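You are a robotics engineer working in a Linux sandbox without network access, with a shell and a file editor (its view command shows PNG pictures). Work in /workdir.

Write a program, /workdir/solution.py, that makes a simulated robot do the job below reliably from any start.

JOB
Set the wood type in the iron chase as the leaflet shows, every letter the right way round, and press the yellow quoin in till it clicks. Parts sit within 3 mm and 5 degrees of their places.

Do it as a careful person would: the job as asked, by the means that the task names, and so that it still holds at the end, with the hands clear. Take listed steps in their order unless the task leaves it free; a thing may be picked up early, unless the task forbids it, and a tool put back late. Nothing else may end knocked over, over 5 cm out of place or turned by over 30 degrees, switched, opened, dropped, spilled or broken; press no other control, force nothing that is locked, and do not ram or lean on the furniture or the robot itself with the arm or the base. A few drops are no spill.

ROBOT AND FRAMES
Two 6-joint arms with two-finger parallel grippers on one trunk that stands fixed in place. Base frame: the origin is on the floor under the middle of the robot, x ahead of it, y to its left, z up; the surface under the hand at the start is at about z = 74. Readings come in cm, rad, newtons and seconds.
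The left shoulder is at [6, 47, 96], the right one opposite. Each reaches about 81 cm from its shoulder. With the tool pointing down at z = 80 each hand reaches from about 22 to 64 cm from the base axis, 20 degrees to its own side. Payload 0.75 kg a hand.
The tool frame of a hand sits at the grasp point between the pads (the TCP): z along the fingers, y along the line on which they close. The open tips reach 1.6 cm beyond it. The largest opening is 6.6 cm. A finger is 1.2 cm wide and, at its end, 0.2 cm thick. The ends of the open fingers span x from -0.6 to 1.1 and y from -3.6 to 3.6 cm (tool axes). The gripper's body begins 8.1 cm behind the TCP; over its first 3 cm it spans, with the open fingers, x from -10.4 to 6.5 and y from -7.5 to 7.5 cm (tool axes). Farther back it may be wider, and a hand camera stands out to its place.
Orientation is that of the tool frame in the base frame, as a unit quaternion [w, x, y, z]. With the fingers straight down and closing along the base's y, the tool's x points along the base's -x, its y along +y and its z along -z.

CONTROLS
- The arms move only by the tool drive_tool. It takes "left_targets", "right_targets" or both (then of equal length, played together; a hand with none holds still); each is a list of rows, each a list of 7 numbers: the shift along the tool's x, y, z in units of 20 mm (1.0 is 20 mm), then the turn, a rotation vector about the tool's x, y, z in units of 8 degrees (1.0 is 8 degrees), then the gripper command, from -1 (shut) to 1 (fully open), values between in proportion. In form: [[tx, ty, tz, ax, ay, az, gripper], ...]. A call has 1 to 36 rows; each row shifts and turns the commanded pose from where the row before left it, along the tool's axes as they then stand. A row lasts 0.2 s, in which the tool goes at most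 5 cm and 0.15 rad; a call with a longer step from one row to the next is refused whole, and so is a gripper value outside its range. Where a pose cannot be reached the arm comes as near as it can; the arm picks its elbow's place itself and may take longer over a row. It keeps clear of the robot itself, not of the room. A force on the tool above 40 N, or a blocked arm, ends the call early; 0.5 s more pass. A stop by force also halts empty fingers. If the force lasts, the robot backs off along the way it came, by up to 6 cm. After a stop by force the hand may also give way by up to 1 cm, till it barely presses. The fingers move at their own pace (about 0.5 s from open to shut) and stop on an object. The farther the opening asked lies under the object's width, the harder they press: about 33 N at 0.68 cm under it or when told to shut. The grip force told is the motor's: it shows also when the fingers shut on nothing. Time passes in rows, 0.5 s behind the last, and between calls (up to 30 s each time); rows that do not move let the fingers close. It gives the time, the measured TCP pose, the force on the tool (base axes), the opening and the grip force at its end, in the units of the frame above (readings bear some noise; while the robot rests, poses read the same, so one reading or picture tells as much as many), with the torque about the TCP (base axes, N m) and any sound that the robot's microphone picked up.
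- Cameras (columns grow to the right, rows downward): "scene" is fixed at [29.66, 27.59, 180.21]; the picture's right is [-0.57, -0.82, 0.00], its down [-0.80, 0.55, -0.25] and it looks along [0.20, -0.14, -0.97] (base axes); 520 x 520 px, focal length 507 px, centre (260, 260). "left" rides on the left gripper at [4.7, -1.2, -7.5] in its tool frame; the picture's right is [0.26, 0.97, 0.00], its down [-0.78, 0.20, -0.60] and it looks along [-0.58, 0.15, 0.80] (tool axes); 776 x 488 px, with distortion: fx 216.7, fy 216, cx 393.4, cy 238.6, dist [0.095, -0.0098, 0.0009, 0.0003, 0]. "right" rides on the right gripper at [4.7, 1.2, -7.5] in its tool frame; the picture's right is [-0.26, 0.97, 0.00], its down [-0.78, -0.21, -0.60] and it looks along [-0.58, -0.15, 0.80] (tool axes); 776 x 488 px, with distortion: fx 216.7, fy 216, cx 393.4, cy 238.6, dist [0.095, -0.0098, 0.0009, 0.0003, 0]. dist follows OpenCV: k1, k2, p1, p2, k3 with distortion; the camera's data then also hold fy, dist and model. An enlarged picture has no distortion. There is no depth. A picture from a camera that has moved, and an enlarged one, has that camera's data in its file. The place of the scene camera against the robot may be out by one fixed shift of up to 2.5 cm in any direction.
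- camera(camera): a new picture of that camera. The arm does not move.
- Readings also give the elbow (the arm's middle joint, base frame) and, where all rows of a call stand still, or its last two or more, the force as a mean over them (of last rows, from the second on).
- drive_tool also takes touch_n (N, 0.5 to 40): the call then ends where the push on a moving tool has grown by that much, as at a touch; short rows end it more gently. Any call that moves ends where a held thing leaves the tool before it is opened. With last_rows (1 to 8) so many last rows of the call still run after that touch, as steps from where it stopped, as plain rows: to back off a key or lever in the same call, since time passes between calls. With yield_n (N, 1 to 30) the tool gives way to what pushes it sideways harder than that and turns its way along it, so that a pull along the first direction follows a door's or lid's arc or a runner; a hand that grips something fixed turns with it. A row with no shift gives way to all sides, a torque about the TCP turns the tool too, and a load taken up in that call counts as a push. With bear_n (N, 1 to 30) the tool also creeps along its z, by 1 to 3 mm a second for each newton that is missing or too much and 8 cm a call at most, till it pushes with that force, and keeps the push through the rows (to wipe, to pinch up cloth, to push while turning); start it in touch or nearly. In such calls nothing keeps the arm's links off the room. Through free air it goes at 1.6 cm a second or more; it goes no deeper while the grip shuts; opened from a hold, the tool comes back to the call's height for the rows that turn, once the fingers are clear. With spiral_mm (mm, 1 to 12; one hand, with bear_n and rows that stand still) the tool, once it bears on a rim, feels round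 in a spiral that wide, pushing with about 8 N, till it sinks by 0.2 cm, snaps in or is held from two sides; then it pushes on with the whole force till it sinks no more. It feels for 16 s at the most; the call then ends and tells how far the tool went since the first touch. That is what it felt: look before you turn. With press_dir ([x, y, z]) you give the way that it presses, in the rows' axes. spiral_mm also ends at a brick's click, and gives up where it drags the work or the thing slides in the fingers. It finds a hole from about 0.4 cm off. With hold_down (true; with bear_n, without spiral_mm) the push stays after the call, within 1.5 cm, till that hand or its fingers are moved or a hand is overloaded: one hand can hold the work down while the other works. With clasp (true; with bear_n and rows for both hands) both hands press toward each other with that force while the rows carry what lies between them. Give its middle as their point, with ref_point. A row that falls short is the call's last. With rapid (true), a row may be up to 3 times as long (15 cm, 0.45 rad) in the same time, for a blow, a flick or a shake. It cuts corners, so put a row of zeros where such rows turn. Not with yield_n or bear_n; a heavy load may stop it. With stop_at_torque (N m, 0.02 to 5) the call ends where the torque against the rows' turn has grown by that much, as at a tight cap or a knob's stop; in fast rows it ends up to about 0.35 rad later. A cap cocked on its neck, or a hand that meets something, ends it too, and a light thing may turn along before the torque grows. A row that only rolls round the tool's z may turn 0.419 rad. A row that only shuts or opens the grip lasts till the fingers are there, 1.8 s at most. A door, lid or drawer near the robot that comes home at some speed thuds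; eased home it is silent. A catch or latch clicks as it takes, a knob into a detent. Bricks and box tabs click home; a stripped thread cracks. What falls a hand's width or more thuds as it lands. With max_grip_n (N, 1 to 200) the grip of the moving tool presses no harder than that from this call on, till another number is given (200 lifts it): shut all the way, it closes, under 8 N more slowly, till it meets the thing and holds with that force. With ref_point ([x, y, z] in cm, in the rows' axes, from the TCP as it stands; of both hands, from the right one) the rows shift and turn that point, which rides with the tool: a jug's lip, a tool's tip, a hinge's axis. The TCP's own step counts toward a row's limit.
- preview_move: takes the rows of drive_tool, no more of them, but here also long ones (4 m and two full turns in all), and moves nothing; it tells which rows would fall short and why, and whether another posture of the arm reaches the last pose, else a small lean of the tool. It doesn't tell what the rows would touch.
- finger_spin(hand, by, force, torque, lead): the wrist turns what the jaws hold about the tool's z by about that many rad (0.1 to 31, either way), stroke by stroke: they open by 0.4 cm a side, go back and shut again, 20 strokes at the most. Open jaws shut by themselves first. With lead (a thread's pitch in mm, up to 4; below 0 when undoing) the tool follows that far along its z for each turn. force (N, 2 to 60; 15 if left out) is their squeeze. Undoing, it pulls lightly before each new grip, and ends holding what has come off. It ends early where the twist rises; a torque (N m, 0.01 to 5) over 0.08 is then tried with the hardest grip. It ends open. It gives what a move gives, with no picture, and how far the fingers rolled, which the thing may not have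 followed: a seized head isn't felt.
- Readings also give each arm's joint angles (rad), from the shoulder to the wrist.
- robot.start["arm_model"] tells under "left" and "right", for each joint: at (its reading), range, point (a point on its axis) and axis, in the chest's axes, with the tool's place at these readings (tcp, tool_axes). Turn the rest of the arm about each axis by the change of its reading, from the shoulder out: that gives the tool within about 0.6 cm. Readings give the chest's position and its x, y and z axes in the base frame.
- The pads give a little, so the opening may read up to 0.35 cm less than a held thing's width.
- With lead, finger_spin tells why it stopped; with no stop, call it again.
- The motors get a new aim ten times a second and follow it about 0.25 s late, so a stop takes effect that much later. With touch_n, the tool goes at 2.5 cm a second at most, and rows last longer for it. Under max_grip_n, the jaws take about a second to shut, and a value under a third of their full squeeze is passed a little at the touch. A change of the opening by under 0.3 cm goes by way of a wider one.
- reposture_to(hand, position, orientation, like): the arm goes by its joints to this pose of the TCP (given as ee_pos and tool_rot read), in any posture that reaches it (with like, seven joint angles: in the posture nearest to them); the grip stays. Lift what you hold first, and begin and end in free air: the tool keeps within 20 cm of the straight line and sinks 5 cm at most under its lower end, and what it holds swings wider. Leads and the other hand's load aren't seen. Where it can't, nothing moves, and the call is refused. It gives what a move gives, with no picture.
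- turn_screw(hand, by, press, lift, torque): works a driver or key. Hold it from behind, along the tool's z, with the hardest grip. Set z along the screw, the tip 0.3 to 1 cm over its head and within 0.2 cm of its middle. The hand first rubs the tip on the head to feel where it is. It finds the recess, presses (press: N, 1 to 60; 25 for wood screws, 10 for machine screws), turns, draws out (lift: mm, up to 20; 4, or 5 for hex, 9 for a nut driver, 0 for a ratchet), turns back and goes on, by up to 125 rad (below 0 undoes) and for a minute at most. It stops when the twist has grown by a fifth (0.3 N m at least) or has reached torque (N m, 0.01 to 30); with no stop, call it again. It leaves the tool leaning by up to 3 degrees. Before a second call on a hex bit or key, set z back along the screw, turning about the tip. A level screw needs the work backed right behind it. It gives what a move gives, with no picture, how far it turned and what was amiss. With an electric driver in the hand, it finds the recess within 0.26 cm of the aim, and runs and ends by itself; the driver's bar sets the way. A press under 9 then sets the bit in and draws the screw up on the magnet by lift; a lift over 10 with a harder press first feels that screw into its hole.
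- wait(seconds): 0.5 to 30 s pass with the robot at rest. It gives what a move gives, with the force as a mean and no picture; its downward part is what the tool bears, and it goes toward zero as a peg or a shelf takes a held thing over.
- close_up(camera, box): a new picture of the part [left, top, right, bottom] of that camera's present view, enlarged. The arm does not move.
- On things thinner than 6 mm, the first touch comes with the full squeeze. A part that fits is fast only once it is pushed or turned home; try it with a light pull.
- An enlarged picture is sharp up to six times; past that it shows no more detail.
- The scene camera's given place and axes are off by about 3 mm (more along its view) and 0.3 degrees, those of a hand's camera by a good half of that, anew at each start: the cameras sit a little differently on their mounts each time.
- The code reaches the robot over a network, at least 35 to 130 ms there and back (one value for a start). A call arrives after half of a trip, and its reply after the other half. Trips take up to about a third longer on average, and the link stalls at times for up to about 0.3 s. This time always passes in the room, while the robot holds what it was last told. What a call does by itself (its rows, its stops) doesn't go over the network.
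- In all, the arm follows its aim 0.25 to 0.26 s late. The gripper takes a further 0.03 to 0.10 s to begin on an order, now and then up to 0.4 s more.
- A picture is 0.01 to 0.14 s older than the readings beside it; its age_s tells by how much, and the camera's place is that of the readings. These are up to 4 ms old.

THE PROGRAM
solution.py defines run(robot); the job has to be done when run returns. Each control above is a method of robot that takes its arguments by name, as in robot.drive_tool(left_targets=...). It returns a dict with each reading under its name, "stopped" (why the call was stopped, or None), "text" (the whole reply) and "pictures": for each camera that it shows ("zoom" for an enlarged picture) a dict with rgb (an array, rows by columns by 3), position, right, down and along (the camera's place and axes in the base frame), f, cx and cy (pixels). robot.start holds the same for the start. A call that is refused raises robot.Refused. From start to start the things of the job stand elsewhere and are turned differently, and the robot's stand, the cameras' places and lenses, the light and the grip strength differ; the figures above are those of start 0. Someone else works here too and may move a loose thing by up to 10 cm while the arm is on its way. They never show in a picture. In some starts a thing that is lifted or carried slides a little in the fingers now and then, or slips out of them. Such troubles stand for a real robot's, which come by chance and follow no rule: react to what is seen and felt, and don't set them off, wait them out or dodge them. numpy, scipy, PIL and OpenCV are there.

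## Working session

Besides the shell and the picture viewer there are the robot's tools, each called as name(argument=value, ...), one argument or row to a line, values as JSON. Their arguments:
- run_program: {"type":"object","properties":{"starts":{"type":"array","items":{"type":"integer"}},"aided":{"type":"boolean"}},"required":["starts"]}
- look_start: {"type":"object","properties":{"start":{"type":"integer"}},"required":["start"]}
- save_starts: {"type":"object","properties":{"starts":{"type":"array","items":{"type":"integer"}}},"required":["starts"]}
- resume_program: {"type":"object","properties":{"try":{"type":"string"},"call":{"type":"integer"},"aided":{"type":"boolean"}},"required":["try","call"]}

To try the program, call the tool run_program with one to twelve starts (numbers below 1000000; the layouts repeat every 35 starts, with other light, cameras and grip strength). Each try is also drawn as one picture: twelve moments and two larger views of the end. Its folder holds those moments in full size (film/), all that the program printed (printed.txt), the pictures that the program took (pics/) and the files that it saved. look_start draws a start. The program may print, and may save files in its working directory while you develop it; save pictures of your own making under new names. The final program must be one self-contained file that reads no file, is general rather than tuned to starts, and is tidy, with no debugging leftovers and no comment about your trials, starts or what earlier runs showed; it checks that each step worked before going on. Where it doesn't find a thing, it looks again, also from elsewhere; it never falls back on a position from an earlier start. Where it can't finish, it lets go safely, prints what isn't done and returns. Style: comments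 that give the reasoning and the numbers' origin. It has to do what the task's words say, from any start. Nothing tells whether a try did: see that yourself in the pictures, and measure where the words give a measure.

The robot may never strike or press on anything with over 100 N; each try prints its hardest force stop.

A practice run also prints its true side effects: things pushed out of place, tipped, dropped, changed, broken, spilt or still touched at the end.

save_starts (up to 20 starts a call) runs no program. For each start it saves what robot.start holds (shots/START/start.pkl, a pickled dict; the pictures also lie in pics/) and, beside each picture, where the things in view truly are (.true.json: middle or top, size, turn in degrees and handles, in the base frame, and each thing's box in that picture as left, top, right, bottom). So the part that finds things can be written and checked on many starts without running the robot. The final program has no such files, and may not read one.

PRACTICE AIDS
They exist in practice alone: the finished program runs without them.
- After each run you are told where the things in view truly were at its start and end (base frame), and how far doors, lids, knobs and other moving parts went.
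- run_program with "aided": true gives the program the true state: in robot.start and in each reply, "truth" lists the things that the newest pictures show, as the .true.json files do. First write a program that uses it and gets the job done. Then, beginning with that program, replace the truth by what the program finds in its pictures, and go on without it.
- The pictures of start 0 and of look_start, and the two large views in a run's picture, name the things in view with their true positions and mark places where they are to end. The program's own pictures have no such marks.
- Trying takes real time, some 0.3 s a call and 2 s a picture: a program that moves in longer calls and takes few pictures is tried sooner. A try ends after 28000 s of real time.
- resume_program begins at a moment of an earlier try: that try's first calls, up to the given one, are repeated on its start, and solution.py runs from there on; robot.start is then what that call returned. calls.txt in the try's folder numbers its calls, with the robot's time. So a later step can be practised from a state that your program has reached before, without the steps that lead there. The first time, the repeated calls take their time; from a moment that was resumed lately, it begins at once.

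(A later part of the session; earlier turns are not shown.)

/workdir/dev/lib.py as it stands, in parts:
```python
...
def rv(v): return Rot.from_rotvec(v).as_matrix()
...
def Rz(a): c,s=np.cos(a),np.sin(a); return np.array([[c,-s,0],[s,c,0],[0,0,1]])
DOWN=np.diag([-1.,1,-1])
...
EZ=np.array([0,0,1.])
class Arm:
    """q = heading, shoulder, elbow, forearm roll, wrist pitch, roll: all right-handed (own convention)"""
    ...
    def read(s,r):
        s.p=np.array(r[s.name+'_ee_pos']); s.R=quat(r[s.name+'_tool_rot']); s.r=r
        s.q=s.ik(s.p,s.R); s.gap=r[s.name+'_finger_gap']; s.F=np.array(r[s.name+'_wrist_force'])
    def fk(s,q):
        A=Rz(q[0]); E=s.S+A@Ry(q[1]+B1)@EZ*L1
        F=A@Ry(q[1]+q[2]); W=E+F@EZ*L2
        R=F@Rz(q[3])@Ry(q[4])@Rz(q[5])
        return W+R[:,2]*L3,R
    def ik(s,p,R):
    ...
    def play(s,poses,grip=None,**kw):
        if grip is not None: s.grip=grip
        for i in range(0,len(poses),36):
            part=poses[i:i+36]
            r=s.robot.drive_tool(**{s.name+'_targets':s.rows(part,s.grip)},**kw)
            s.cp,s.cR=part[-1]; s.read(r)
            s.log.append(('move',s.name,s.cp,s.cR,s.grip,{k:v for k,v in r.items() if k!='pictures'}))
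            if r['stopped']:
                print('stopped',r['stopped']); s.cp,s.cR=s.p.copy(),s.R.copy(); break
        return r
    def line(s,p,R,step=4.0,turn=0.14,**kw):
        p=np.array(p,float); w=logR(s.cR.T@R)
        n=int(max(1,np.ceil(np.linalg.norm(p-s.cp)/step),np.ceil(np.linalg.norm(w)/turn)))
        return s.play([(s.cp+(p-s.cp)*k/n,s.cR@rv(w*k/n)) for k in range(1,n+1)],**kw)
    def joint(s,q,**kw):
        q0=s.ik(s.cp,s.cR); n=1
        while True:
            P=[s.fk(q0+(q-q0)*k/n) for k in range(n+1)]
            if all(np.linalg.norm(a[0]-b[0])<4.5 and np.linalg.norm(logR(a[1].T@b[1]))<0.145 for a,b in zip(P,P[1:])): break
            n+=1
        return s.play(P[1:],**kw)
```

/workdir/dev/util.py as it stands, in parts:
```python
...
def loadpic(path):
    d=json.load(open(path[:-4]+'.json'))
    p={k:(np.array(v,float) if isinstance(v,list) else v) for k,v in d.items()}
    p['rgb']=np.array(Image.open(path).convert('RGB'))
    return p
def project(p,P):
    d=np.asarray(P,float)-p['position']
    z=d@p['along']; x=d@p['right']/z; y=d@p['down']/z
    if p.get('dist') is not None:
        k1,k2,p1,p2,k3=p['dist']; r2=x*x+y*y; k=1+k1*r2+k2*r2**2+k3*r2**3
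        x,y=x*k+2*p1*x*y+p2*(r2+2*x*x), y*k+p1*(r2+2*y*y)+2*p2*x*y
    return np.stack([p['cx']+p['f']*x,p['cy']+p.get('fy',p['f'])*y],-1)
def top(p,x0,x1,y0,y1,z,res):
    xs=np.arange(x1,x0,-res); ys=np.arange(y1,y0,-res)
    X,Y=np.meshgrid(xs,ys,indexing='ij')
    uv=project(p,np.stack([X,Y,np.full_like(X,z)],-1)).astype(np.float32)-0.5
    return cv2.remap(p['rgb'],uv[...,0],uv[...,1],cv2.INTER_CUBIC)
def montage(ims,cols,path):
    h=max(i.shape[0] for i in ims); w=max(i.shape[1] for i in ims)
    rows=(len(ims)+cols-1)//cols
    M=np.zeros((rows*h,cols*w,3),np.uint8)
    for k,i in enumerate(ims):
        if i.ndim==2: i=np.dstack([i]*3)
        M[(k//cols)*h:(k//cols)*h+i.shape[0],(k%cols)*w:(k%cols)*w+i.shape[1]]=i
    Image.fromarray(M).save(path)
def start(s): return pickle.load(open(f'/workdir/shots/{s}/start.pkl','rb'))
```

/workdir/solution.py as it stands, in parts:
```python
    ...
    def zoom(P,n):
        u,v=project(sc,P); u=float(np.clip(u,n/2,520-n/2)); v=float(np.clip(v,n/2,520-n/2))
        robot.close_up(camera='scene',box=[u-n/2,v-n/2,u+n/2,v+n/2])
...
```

```bash
cd /workdir; ls runs/007_start0/pics/*.png | xargs -n1 basename | tr '\n' ' '; python3 -c "
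import sys; sys.path.insert(0,'dev')
from util import *
f=sorted(glob.glob('runs/007_start0/pics/*zoom.png'))
g=lambda im:(255*(im/255.)**0.6).astype(np.uint8)
montage([g(loadpic(f[i])['rgb']) for i in (0,1,4,5,7,9)],3,'pics/a.png')
"
```

```text
000_left.png 000_right.png 000_scene.png 005_zoom.png 006_zoom.png 009_zoom.png 010_zoom.png 014_zoom.png 015_zoom.png 017_zoom.png 018_zoom.png 020_zoom.png 021_zoom.png 026_left.png 027_zoom.png 029_left.png 030_zoom.png 033_left.png 034_zoom.png 
```

View /workdir/pics/a.png

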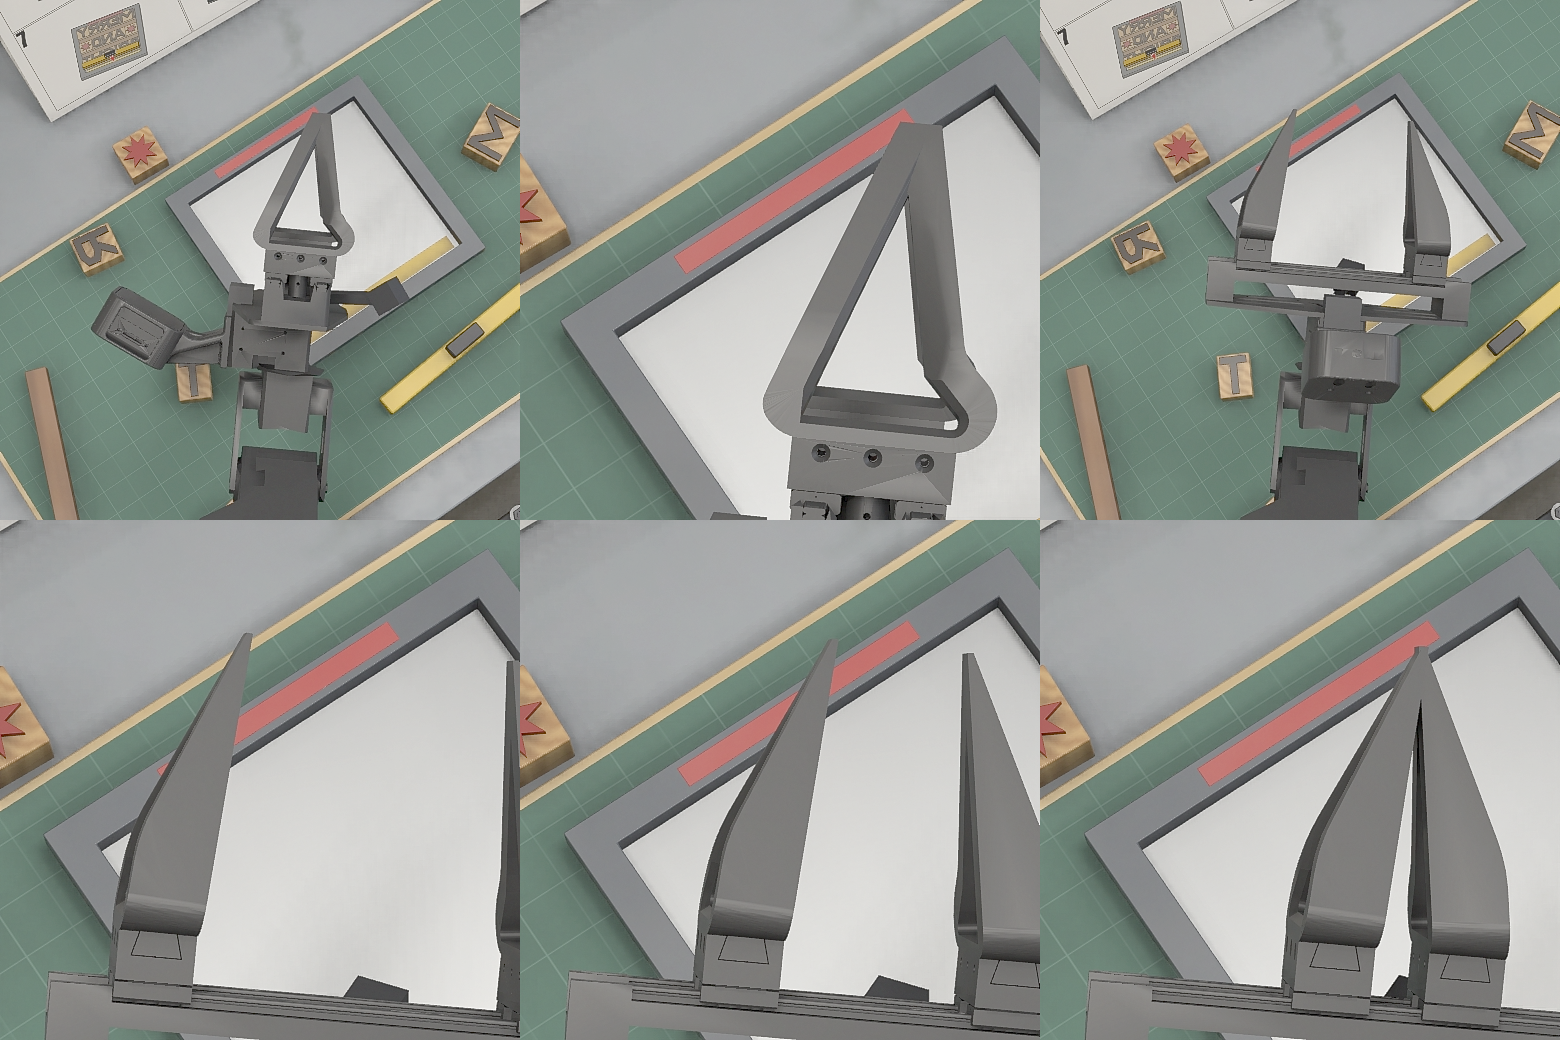

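```bash
cd /workdir; cat > dev/a2.py <<'EOF'
import sys; sys.path.insert(0,'dev')
from util import *
f=sorted(glob.glob('runs/007_start0/pics/*zoom.png'))
g=lambda im:(255*(im/255.)**0.6).astype(np.uint8)
sc=start(0)['pictures']['scene']
p=np.array([52,16,108.]); d=p-sc['position']; d/=np.linalg.norm(d)
z=np.array([0.83,-0.56,0]); z-=d*(z@d); z/=np.linalg.norm(z); x=np.cross(d,z)
def rect(pic,a0,a1,b0,b1,res):
    A,B=np.meshgrid(np.arange(a0,a1,res),np.arange(b1,b0,-res))
    uv=project(pic,p+A[...,None]*x+B[...,None]*z).astype(np.float32)-0.5
    im=g(cv2.remap(pic['rgb'],uv[...,0],uv[...,1],cv2.INTER_CUBIC)).copy()
    ov=im.copy()
    for a in range(int(a0),int(a1)+1):
        c=int(round((a-a0)/res)); cv2.line(ov,(c,0),(c,2000),(0,0,255))
    for b in range(int(b0),int(b1)+1):
        c=int(round((b1-b)/res)); cv2.line(ov,(0,c),(2000,c),(0,0,255))
    im=cv2.addWeighted(im,.75,ov,.25,0)
    for a in range(int(a0),int(a1)+1): cv2.putText(im,str(a),(int((a-a0)/res)+1,12),0,.35,(255,0,0))
    for b in range(int(b0),int(b1)+1): cv2.putText(im,str(b),(1,int((b1-b)/res)-1),0,.35,(255,0,0))
    return im
montage([rect(loadpic(f[2]),-13,9,-17,3,0.03),rect(loadpic(f[8]),-11,11,-17,3,0.03),rect(loadpic(f[3]),-6,5,-7,3,0.015),rect(loadpic(f[9]),-6,5,-7,3,0.015)],2,'pics/a.png')
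f2=['026_left','027_zoom','029_left','030_zoom']
montage([loadpic(f'runs/007_start0/pics/{n}.png')['rgb'] for n in f2],2,'pics/b.png')
print(open('runs/007_start0/pics/030_zoom.json').read(),loadpic('runs/007_start0/pics/030_zoom.png')['rgb'].shape)
print(open('runs/007_start0/pics/029_left.json').read())
EOF
python3 dev/a2.py
```

```text
{"position": [54.74, 7.35, 91.29], "right": [-0.9745, -0.2245, -0.002], "down": [-0.2118, 0.9165, 0.3395], "along": [-0.0743, 0.3312, -0.9407], "f": 470.1, "cx": 384.9, "cy": 291.8, "age_s": 0.021} (487, 776, 3)
{"position": [54.74, 7.35, 91.29], "right": [-0.9745, -0.2245, -0.0021], "down": [-0.2118, 0.9165, 0.3394], "along": [-0.0742, 0.3311, -0.9407], "f": 216.7, "cx": 393.4, "cy": 238.6, "fy": 216.0, "dist": [0.095, -0.0098, 0.0009, 0.0003, 0], "model": "radial", "age_s": 0.041}
```

View /workdir/pics/a.png

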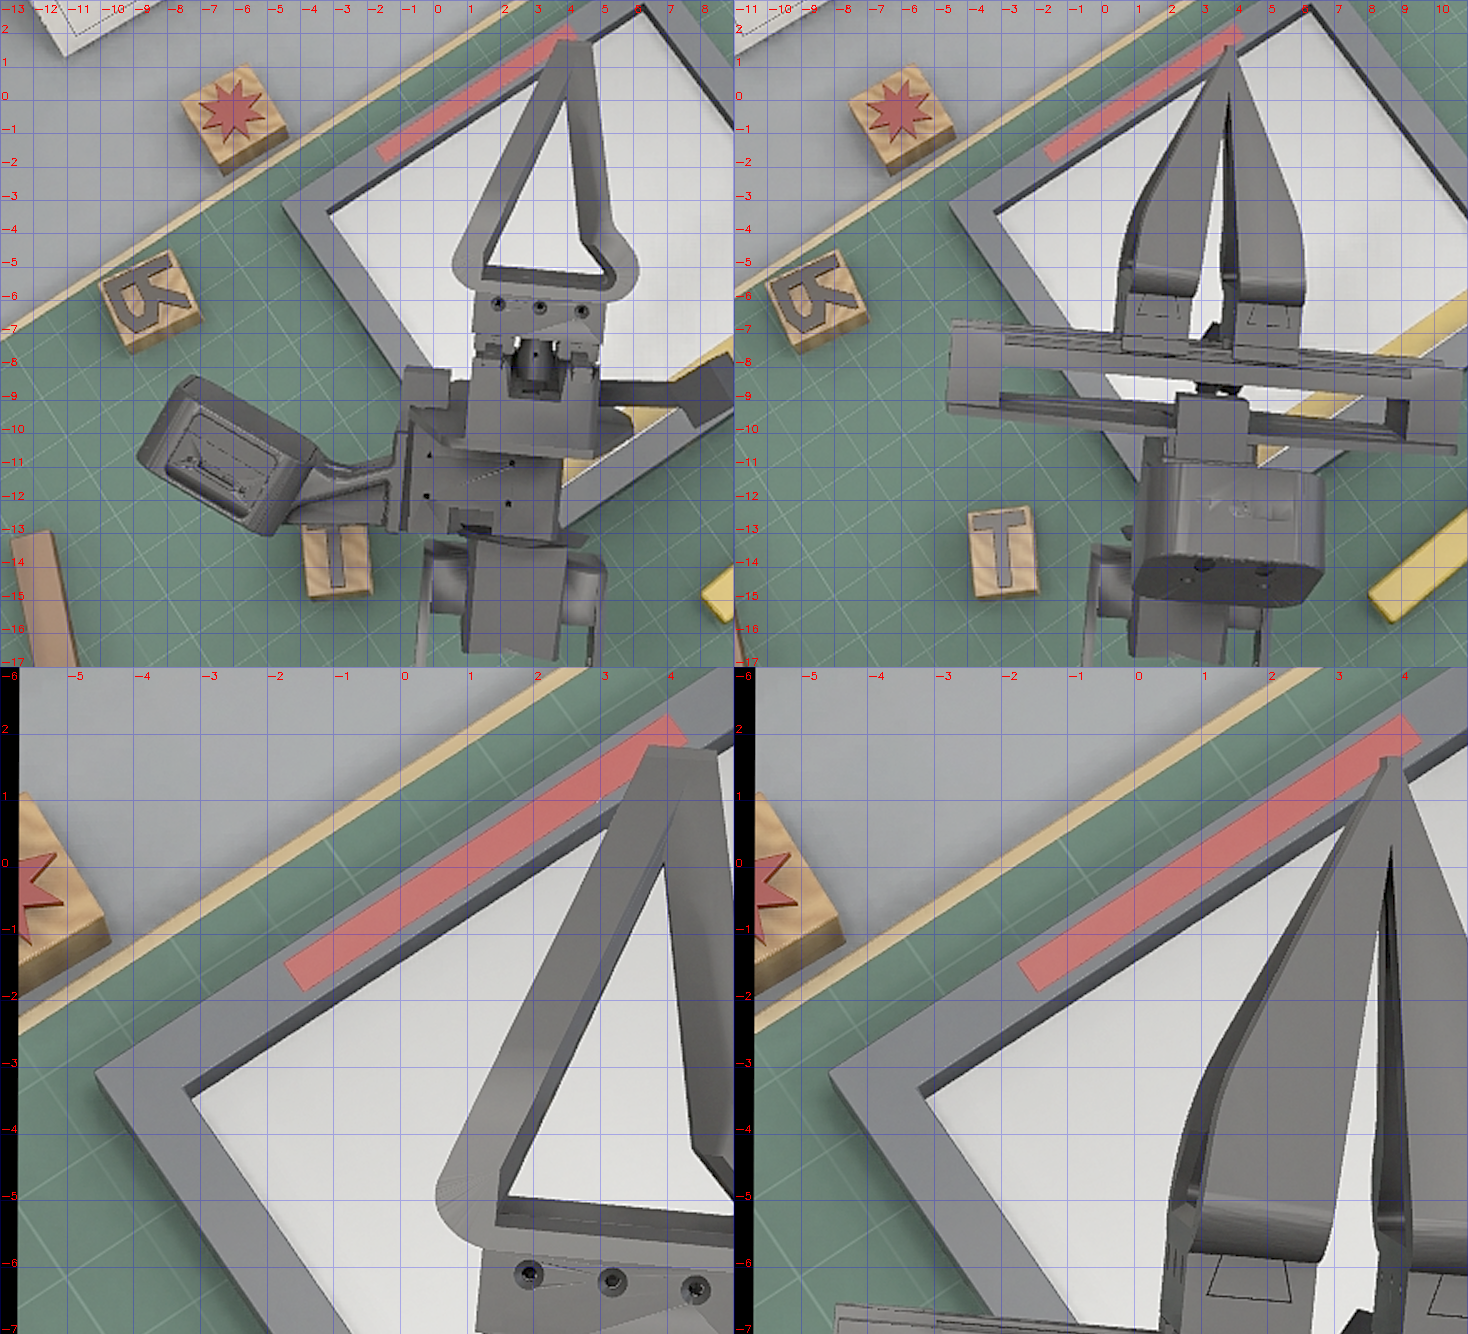

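View /workdir/pics/b.png

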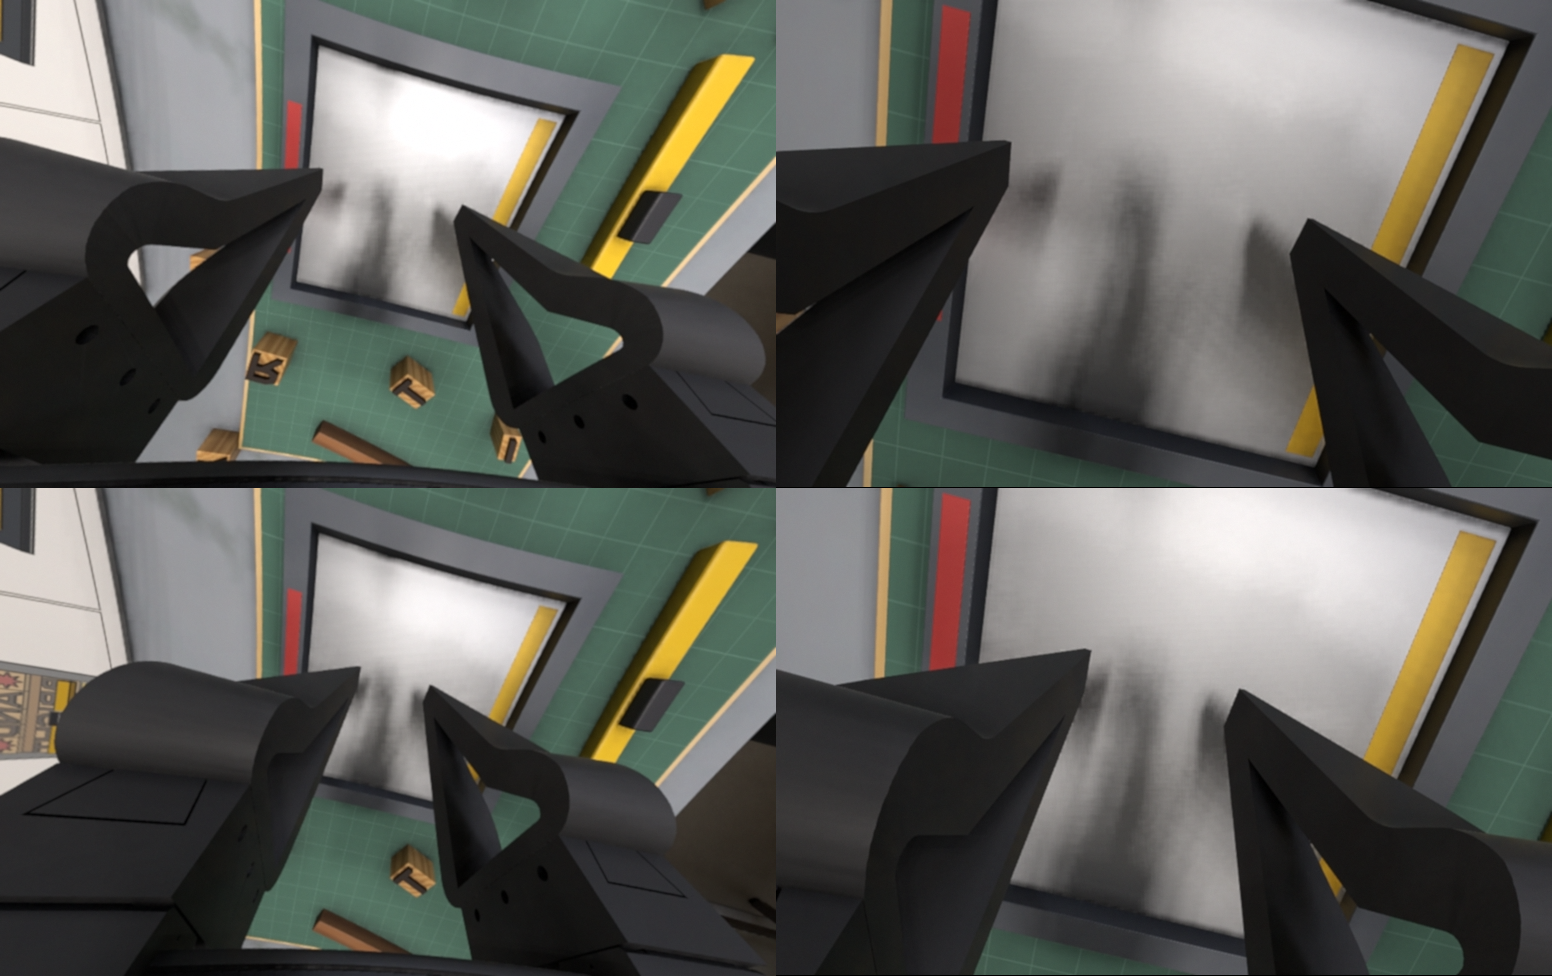

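```bash
cd /workdir; cat > dev/a3.py <<'EOF'
import sys; sys.path.insert(0,'dev')
from util import *
ims=[];w=[]
for s in (0,26,29):
    p=loadpic(sorted(glob.glob(f'runs/006_start{s}/pics/*scene.png'))[-1]); ims.append(p['rgb'])
    L=np.log(p['rgb']+8.); 
    v=L[...,0]-0.5*L[...,1]-0.5*L[...,2]
    w.append(np.clip(80+v*300,0,255).astype(np.uint8))
montage(ims+w,3,'pics/a.png')
import numpy as np
# scene camera shift against the truth
for s in range(35):
    p=start(s)['pictures']['scene']; d=json.load(open(f'shots/{s}/pics/000_scene.true.json'))['things']
    e=[]
    for t in d:
        if 'strip' in t['name']: continue
        b=t['box']; e.append(np.array([b[0]+b[2],b[1]+b[3]])/2-project(p,t['centre']))
    print(s,np.round(np.median(e,0)/p['f']*np.linalg.norm(p['position']-[48,0,75]),1),end='; ')
EOF
python3 dev/a3.py
```

```text
0 [ 1.3 -0.4]; Traceback (most recent call last):
  File "/workdir/dev/a3.py", line 17, in <module>
    b=t['box']; e.append(np.array([b[0]+b[2],b[1]+b[3]])/2-project(p,t['centre']))
      ~^^^^^^^
KeyError: 'box'
```

View /workdir/pics/a.png

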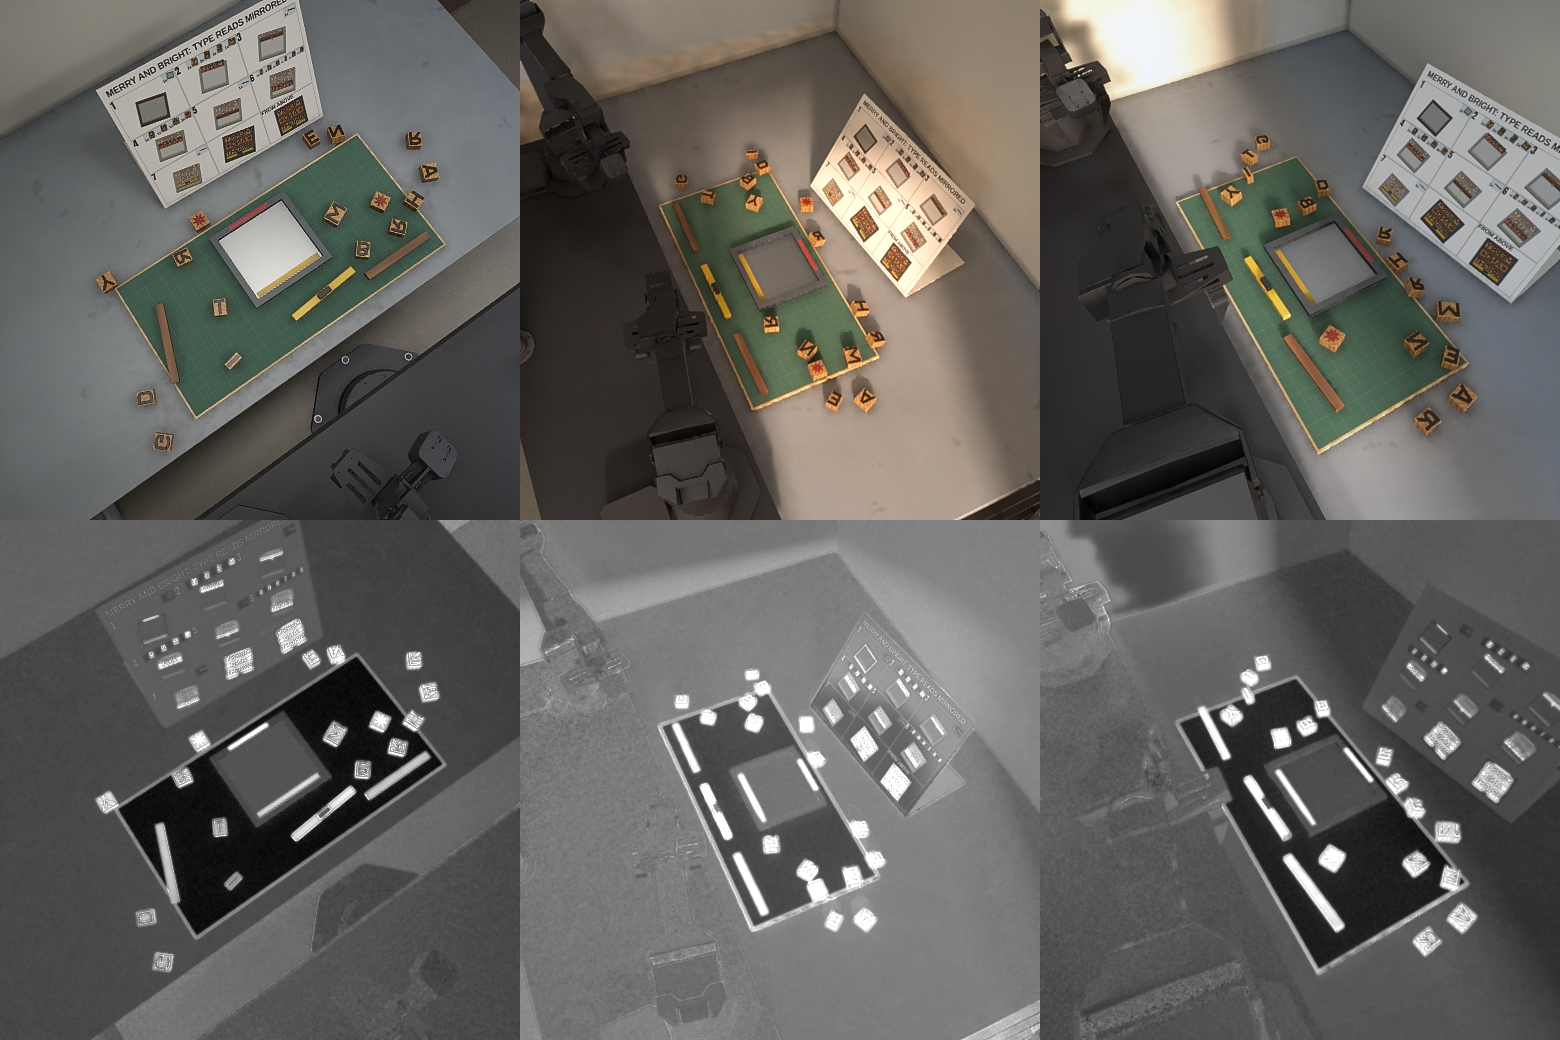

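```bash
cd /workdir; cat > dev/collect.py <<'EOF'
import sys; sys.path.insert(0,'/workdir/dev')
from lib import *
from util import project, top
import cv2
def park(A): A.joint(A.ik(np.array([4,24*A.sg,100.]),Rz(-1.65*A.sg)@DOWN))
def survey(robot,log):
    sc=robot.camera(camera='scene')['pictures']['scene']
    im=top(sc,20,74,-62,72,75.5,0.25); L=np.log(im+8.); v=(L[...,0]-0.5*L[...,1]-0.5*L[...,2]).astype(np.float32)
    g=(L[...,1]-0.7*L[...,0]-0.3*L[...,2]); ok=im.sum(2)>0
    green=(g-np.median(g[ok])>0.12)&ok
    n,lab,st,_=cv2.connectedComponentsWithStats(green.astype(np.uint8)); k=1+np.argmax(st[1:,4])
    mat=np.array([74-(st[k,1]+st[k,3]/2)*.25,72-(st[k,0]+st[k,2]/2)*.25])
    bg=cv2.medianBlur(np.clip(128+np.where(green|~ok,np.median(v[ok&~green]),v)*150,0,255).astype(np.uint8),61)
    m=((v-(bg-128.)/150>0.13)&ok).astype(np.uint8); m=cv2.morphologyEx(m,cv2.MORPH_OPEN,np.ones((4,4),np.uint8))
    r,c=np.nonzero(m[::4,::4]); P=np.stack([74-r,72-c,np.full(len(r),75.5)],1)
    P=P[(P[:,0]<mat[0]+24)&(P[:,0]>mat[0]-19)]
    uv=project(sc,P); s=sc['f']/np.linalg.norm(sc['position']-[*mat,75]); n=28*s; h=n/2-3*s
    u,v=project(sc,[mat[0]+4.8,mat[1],75]); cs=[(u,v)]
    G=np.stack(np.meshgrid(np.arange(n/2,520-n/2+1,4),np.arange(n/2,520-n/2+1,4)),-1).reshape(-1,2)
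    uv=uv[np.abs(uv-cs[0]).max(1)>h]
    while len(uv) and len(cs)<14:
        I=np.abs(G[:,None]-uv[None]).max(2)<h
        far=np.argmax(np.abs(uv-cs[0]).sum(1)); k=np.argmax(I.sum(1)+1000*I[:,far])
        if not I[k,far]: I[k,far]=True
        cs.append(G[k]); uv=uv[~I[k]]
    for u,v in cs: robot.close_up(camera='scene',box=[float(x) for x in (u-n/2,v-n/2,u+n/2,v+n/2)])
    return mat
def calib(robot,A,mat,log,seed):
    rng=np.random.default_rng(seed)
    def shot(tag):
        r=robot.close_up(camera=A.name,box=[120,20,660,360]); log.append(('pic',A.name,tag,r['pictures']['zoom'],A.r['text'],A.q,A.cp,A.cR))
    A.joint(A.ik(np.array([34,26*A.sg,98.]),Rz(-0.7*A.sg)@DOWN))
    k=0
    while k<11:
        p=np.array([mat[0]+rng.uniform(-12,8),mat[1]+rng.uniform(-14,14)+(A.sg*18 if k>7 else 0),rng.uniform(82,86)])
        rad=p-A.S; rad[2]=0; rad/=np.linalg.norm(rad)
        lean=rng.uniform(0,0.55); d=Rz(rng.uniform(-.8,.8))@rad
        yaw=A.sg*np.pi/2 if k<4 else rng.uniform(-np.pi,np.pi)
        R=rv(np.cross(d,EZ)*lean)@Rz(yaw)@DOWN
        q=A.ik(p,R)
        if q is None or q[2]<0.45 or abs(q[5])>2.9 or A.ik(p+[0,0,4],R) is None: continue
        A.joint(A.ik(A.cp+[0,0,4],A.cR) if A.ik(A.cp+[0,0,4],A.cR) is not None else A.ik(A.cp,A.cR))
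        A.joint(A.ik(p+[0,0,4],R)); A.line(p,R); shot('pose')
        if k in (1,5):
            for sg in (1,-1):
                A.joint(q+sg*np.array([.04,-.04,.04,.06,.06,.06])); A.joint(q); shot('back%d'%sg)
            b=np.array([5,18,14,8,8,8])*1e-3
            for sg in (1,-1):
                A.joint(q+sg*np.array([.04,-.04,.04,.06,.06,.06]))
                A.play([A.fk(q+a*b) for a in (0,0,1.5,1.5,-1.2,-1.2,1,1,-.8,-.8,.6,.6,-.4,-.4,0,0)]); shot('dither%d'%sg)
        k+=1
    A.line(A.cp+[0,0,3]+0.1*(A.S-A.cp),A.cR)
    A.joint(A.ik(np.array([34,26*A.sg,98.]),Rz(-0.7*A.sg)@DOWN)); park(A)
def run(robot,cal=True):
    log=[]; L=Arm(robot,'left',log); R=Arm(robot,'right',log)
    park(L); park(R)
    mat=survey(robot,log); log.append(('mat',mat))
    if cal:
        calib(robot,L,mat,log,1); calib(robot,R,mat,log,2)
    for m in log:
        if m[0]=='pic': m[3].pop('rgb')
    pickle.dump(log,open('log.pkl','wb'))
EOF
cat > solution.py <<'EOF'
import sys; sys.path.insert(0,'/workdir/dev')
import collect
def run(robot): collect.run(robot)
EOF
```

```text
(no output)
```

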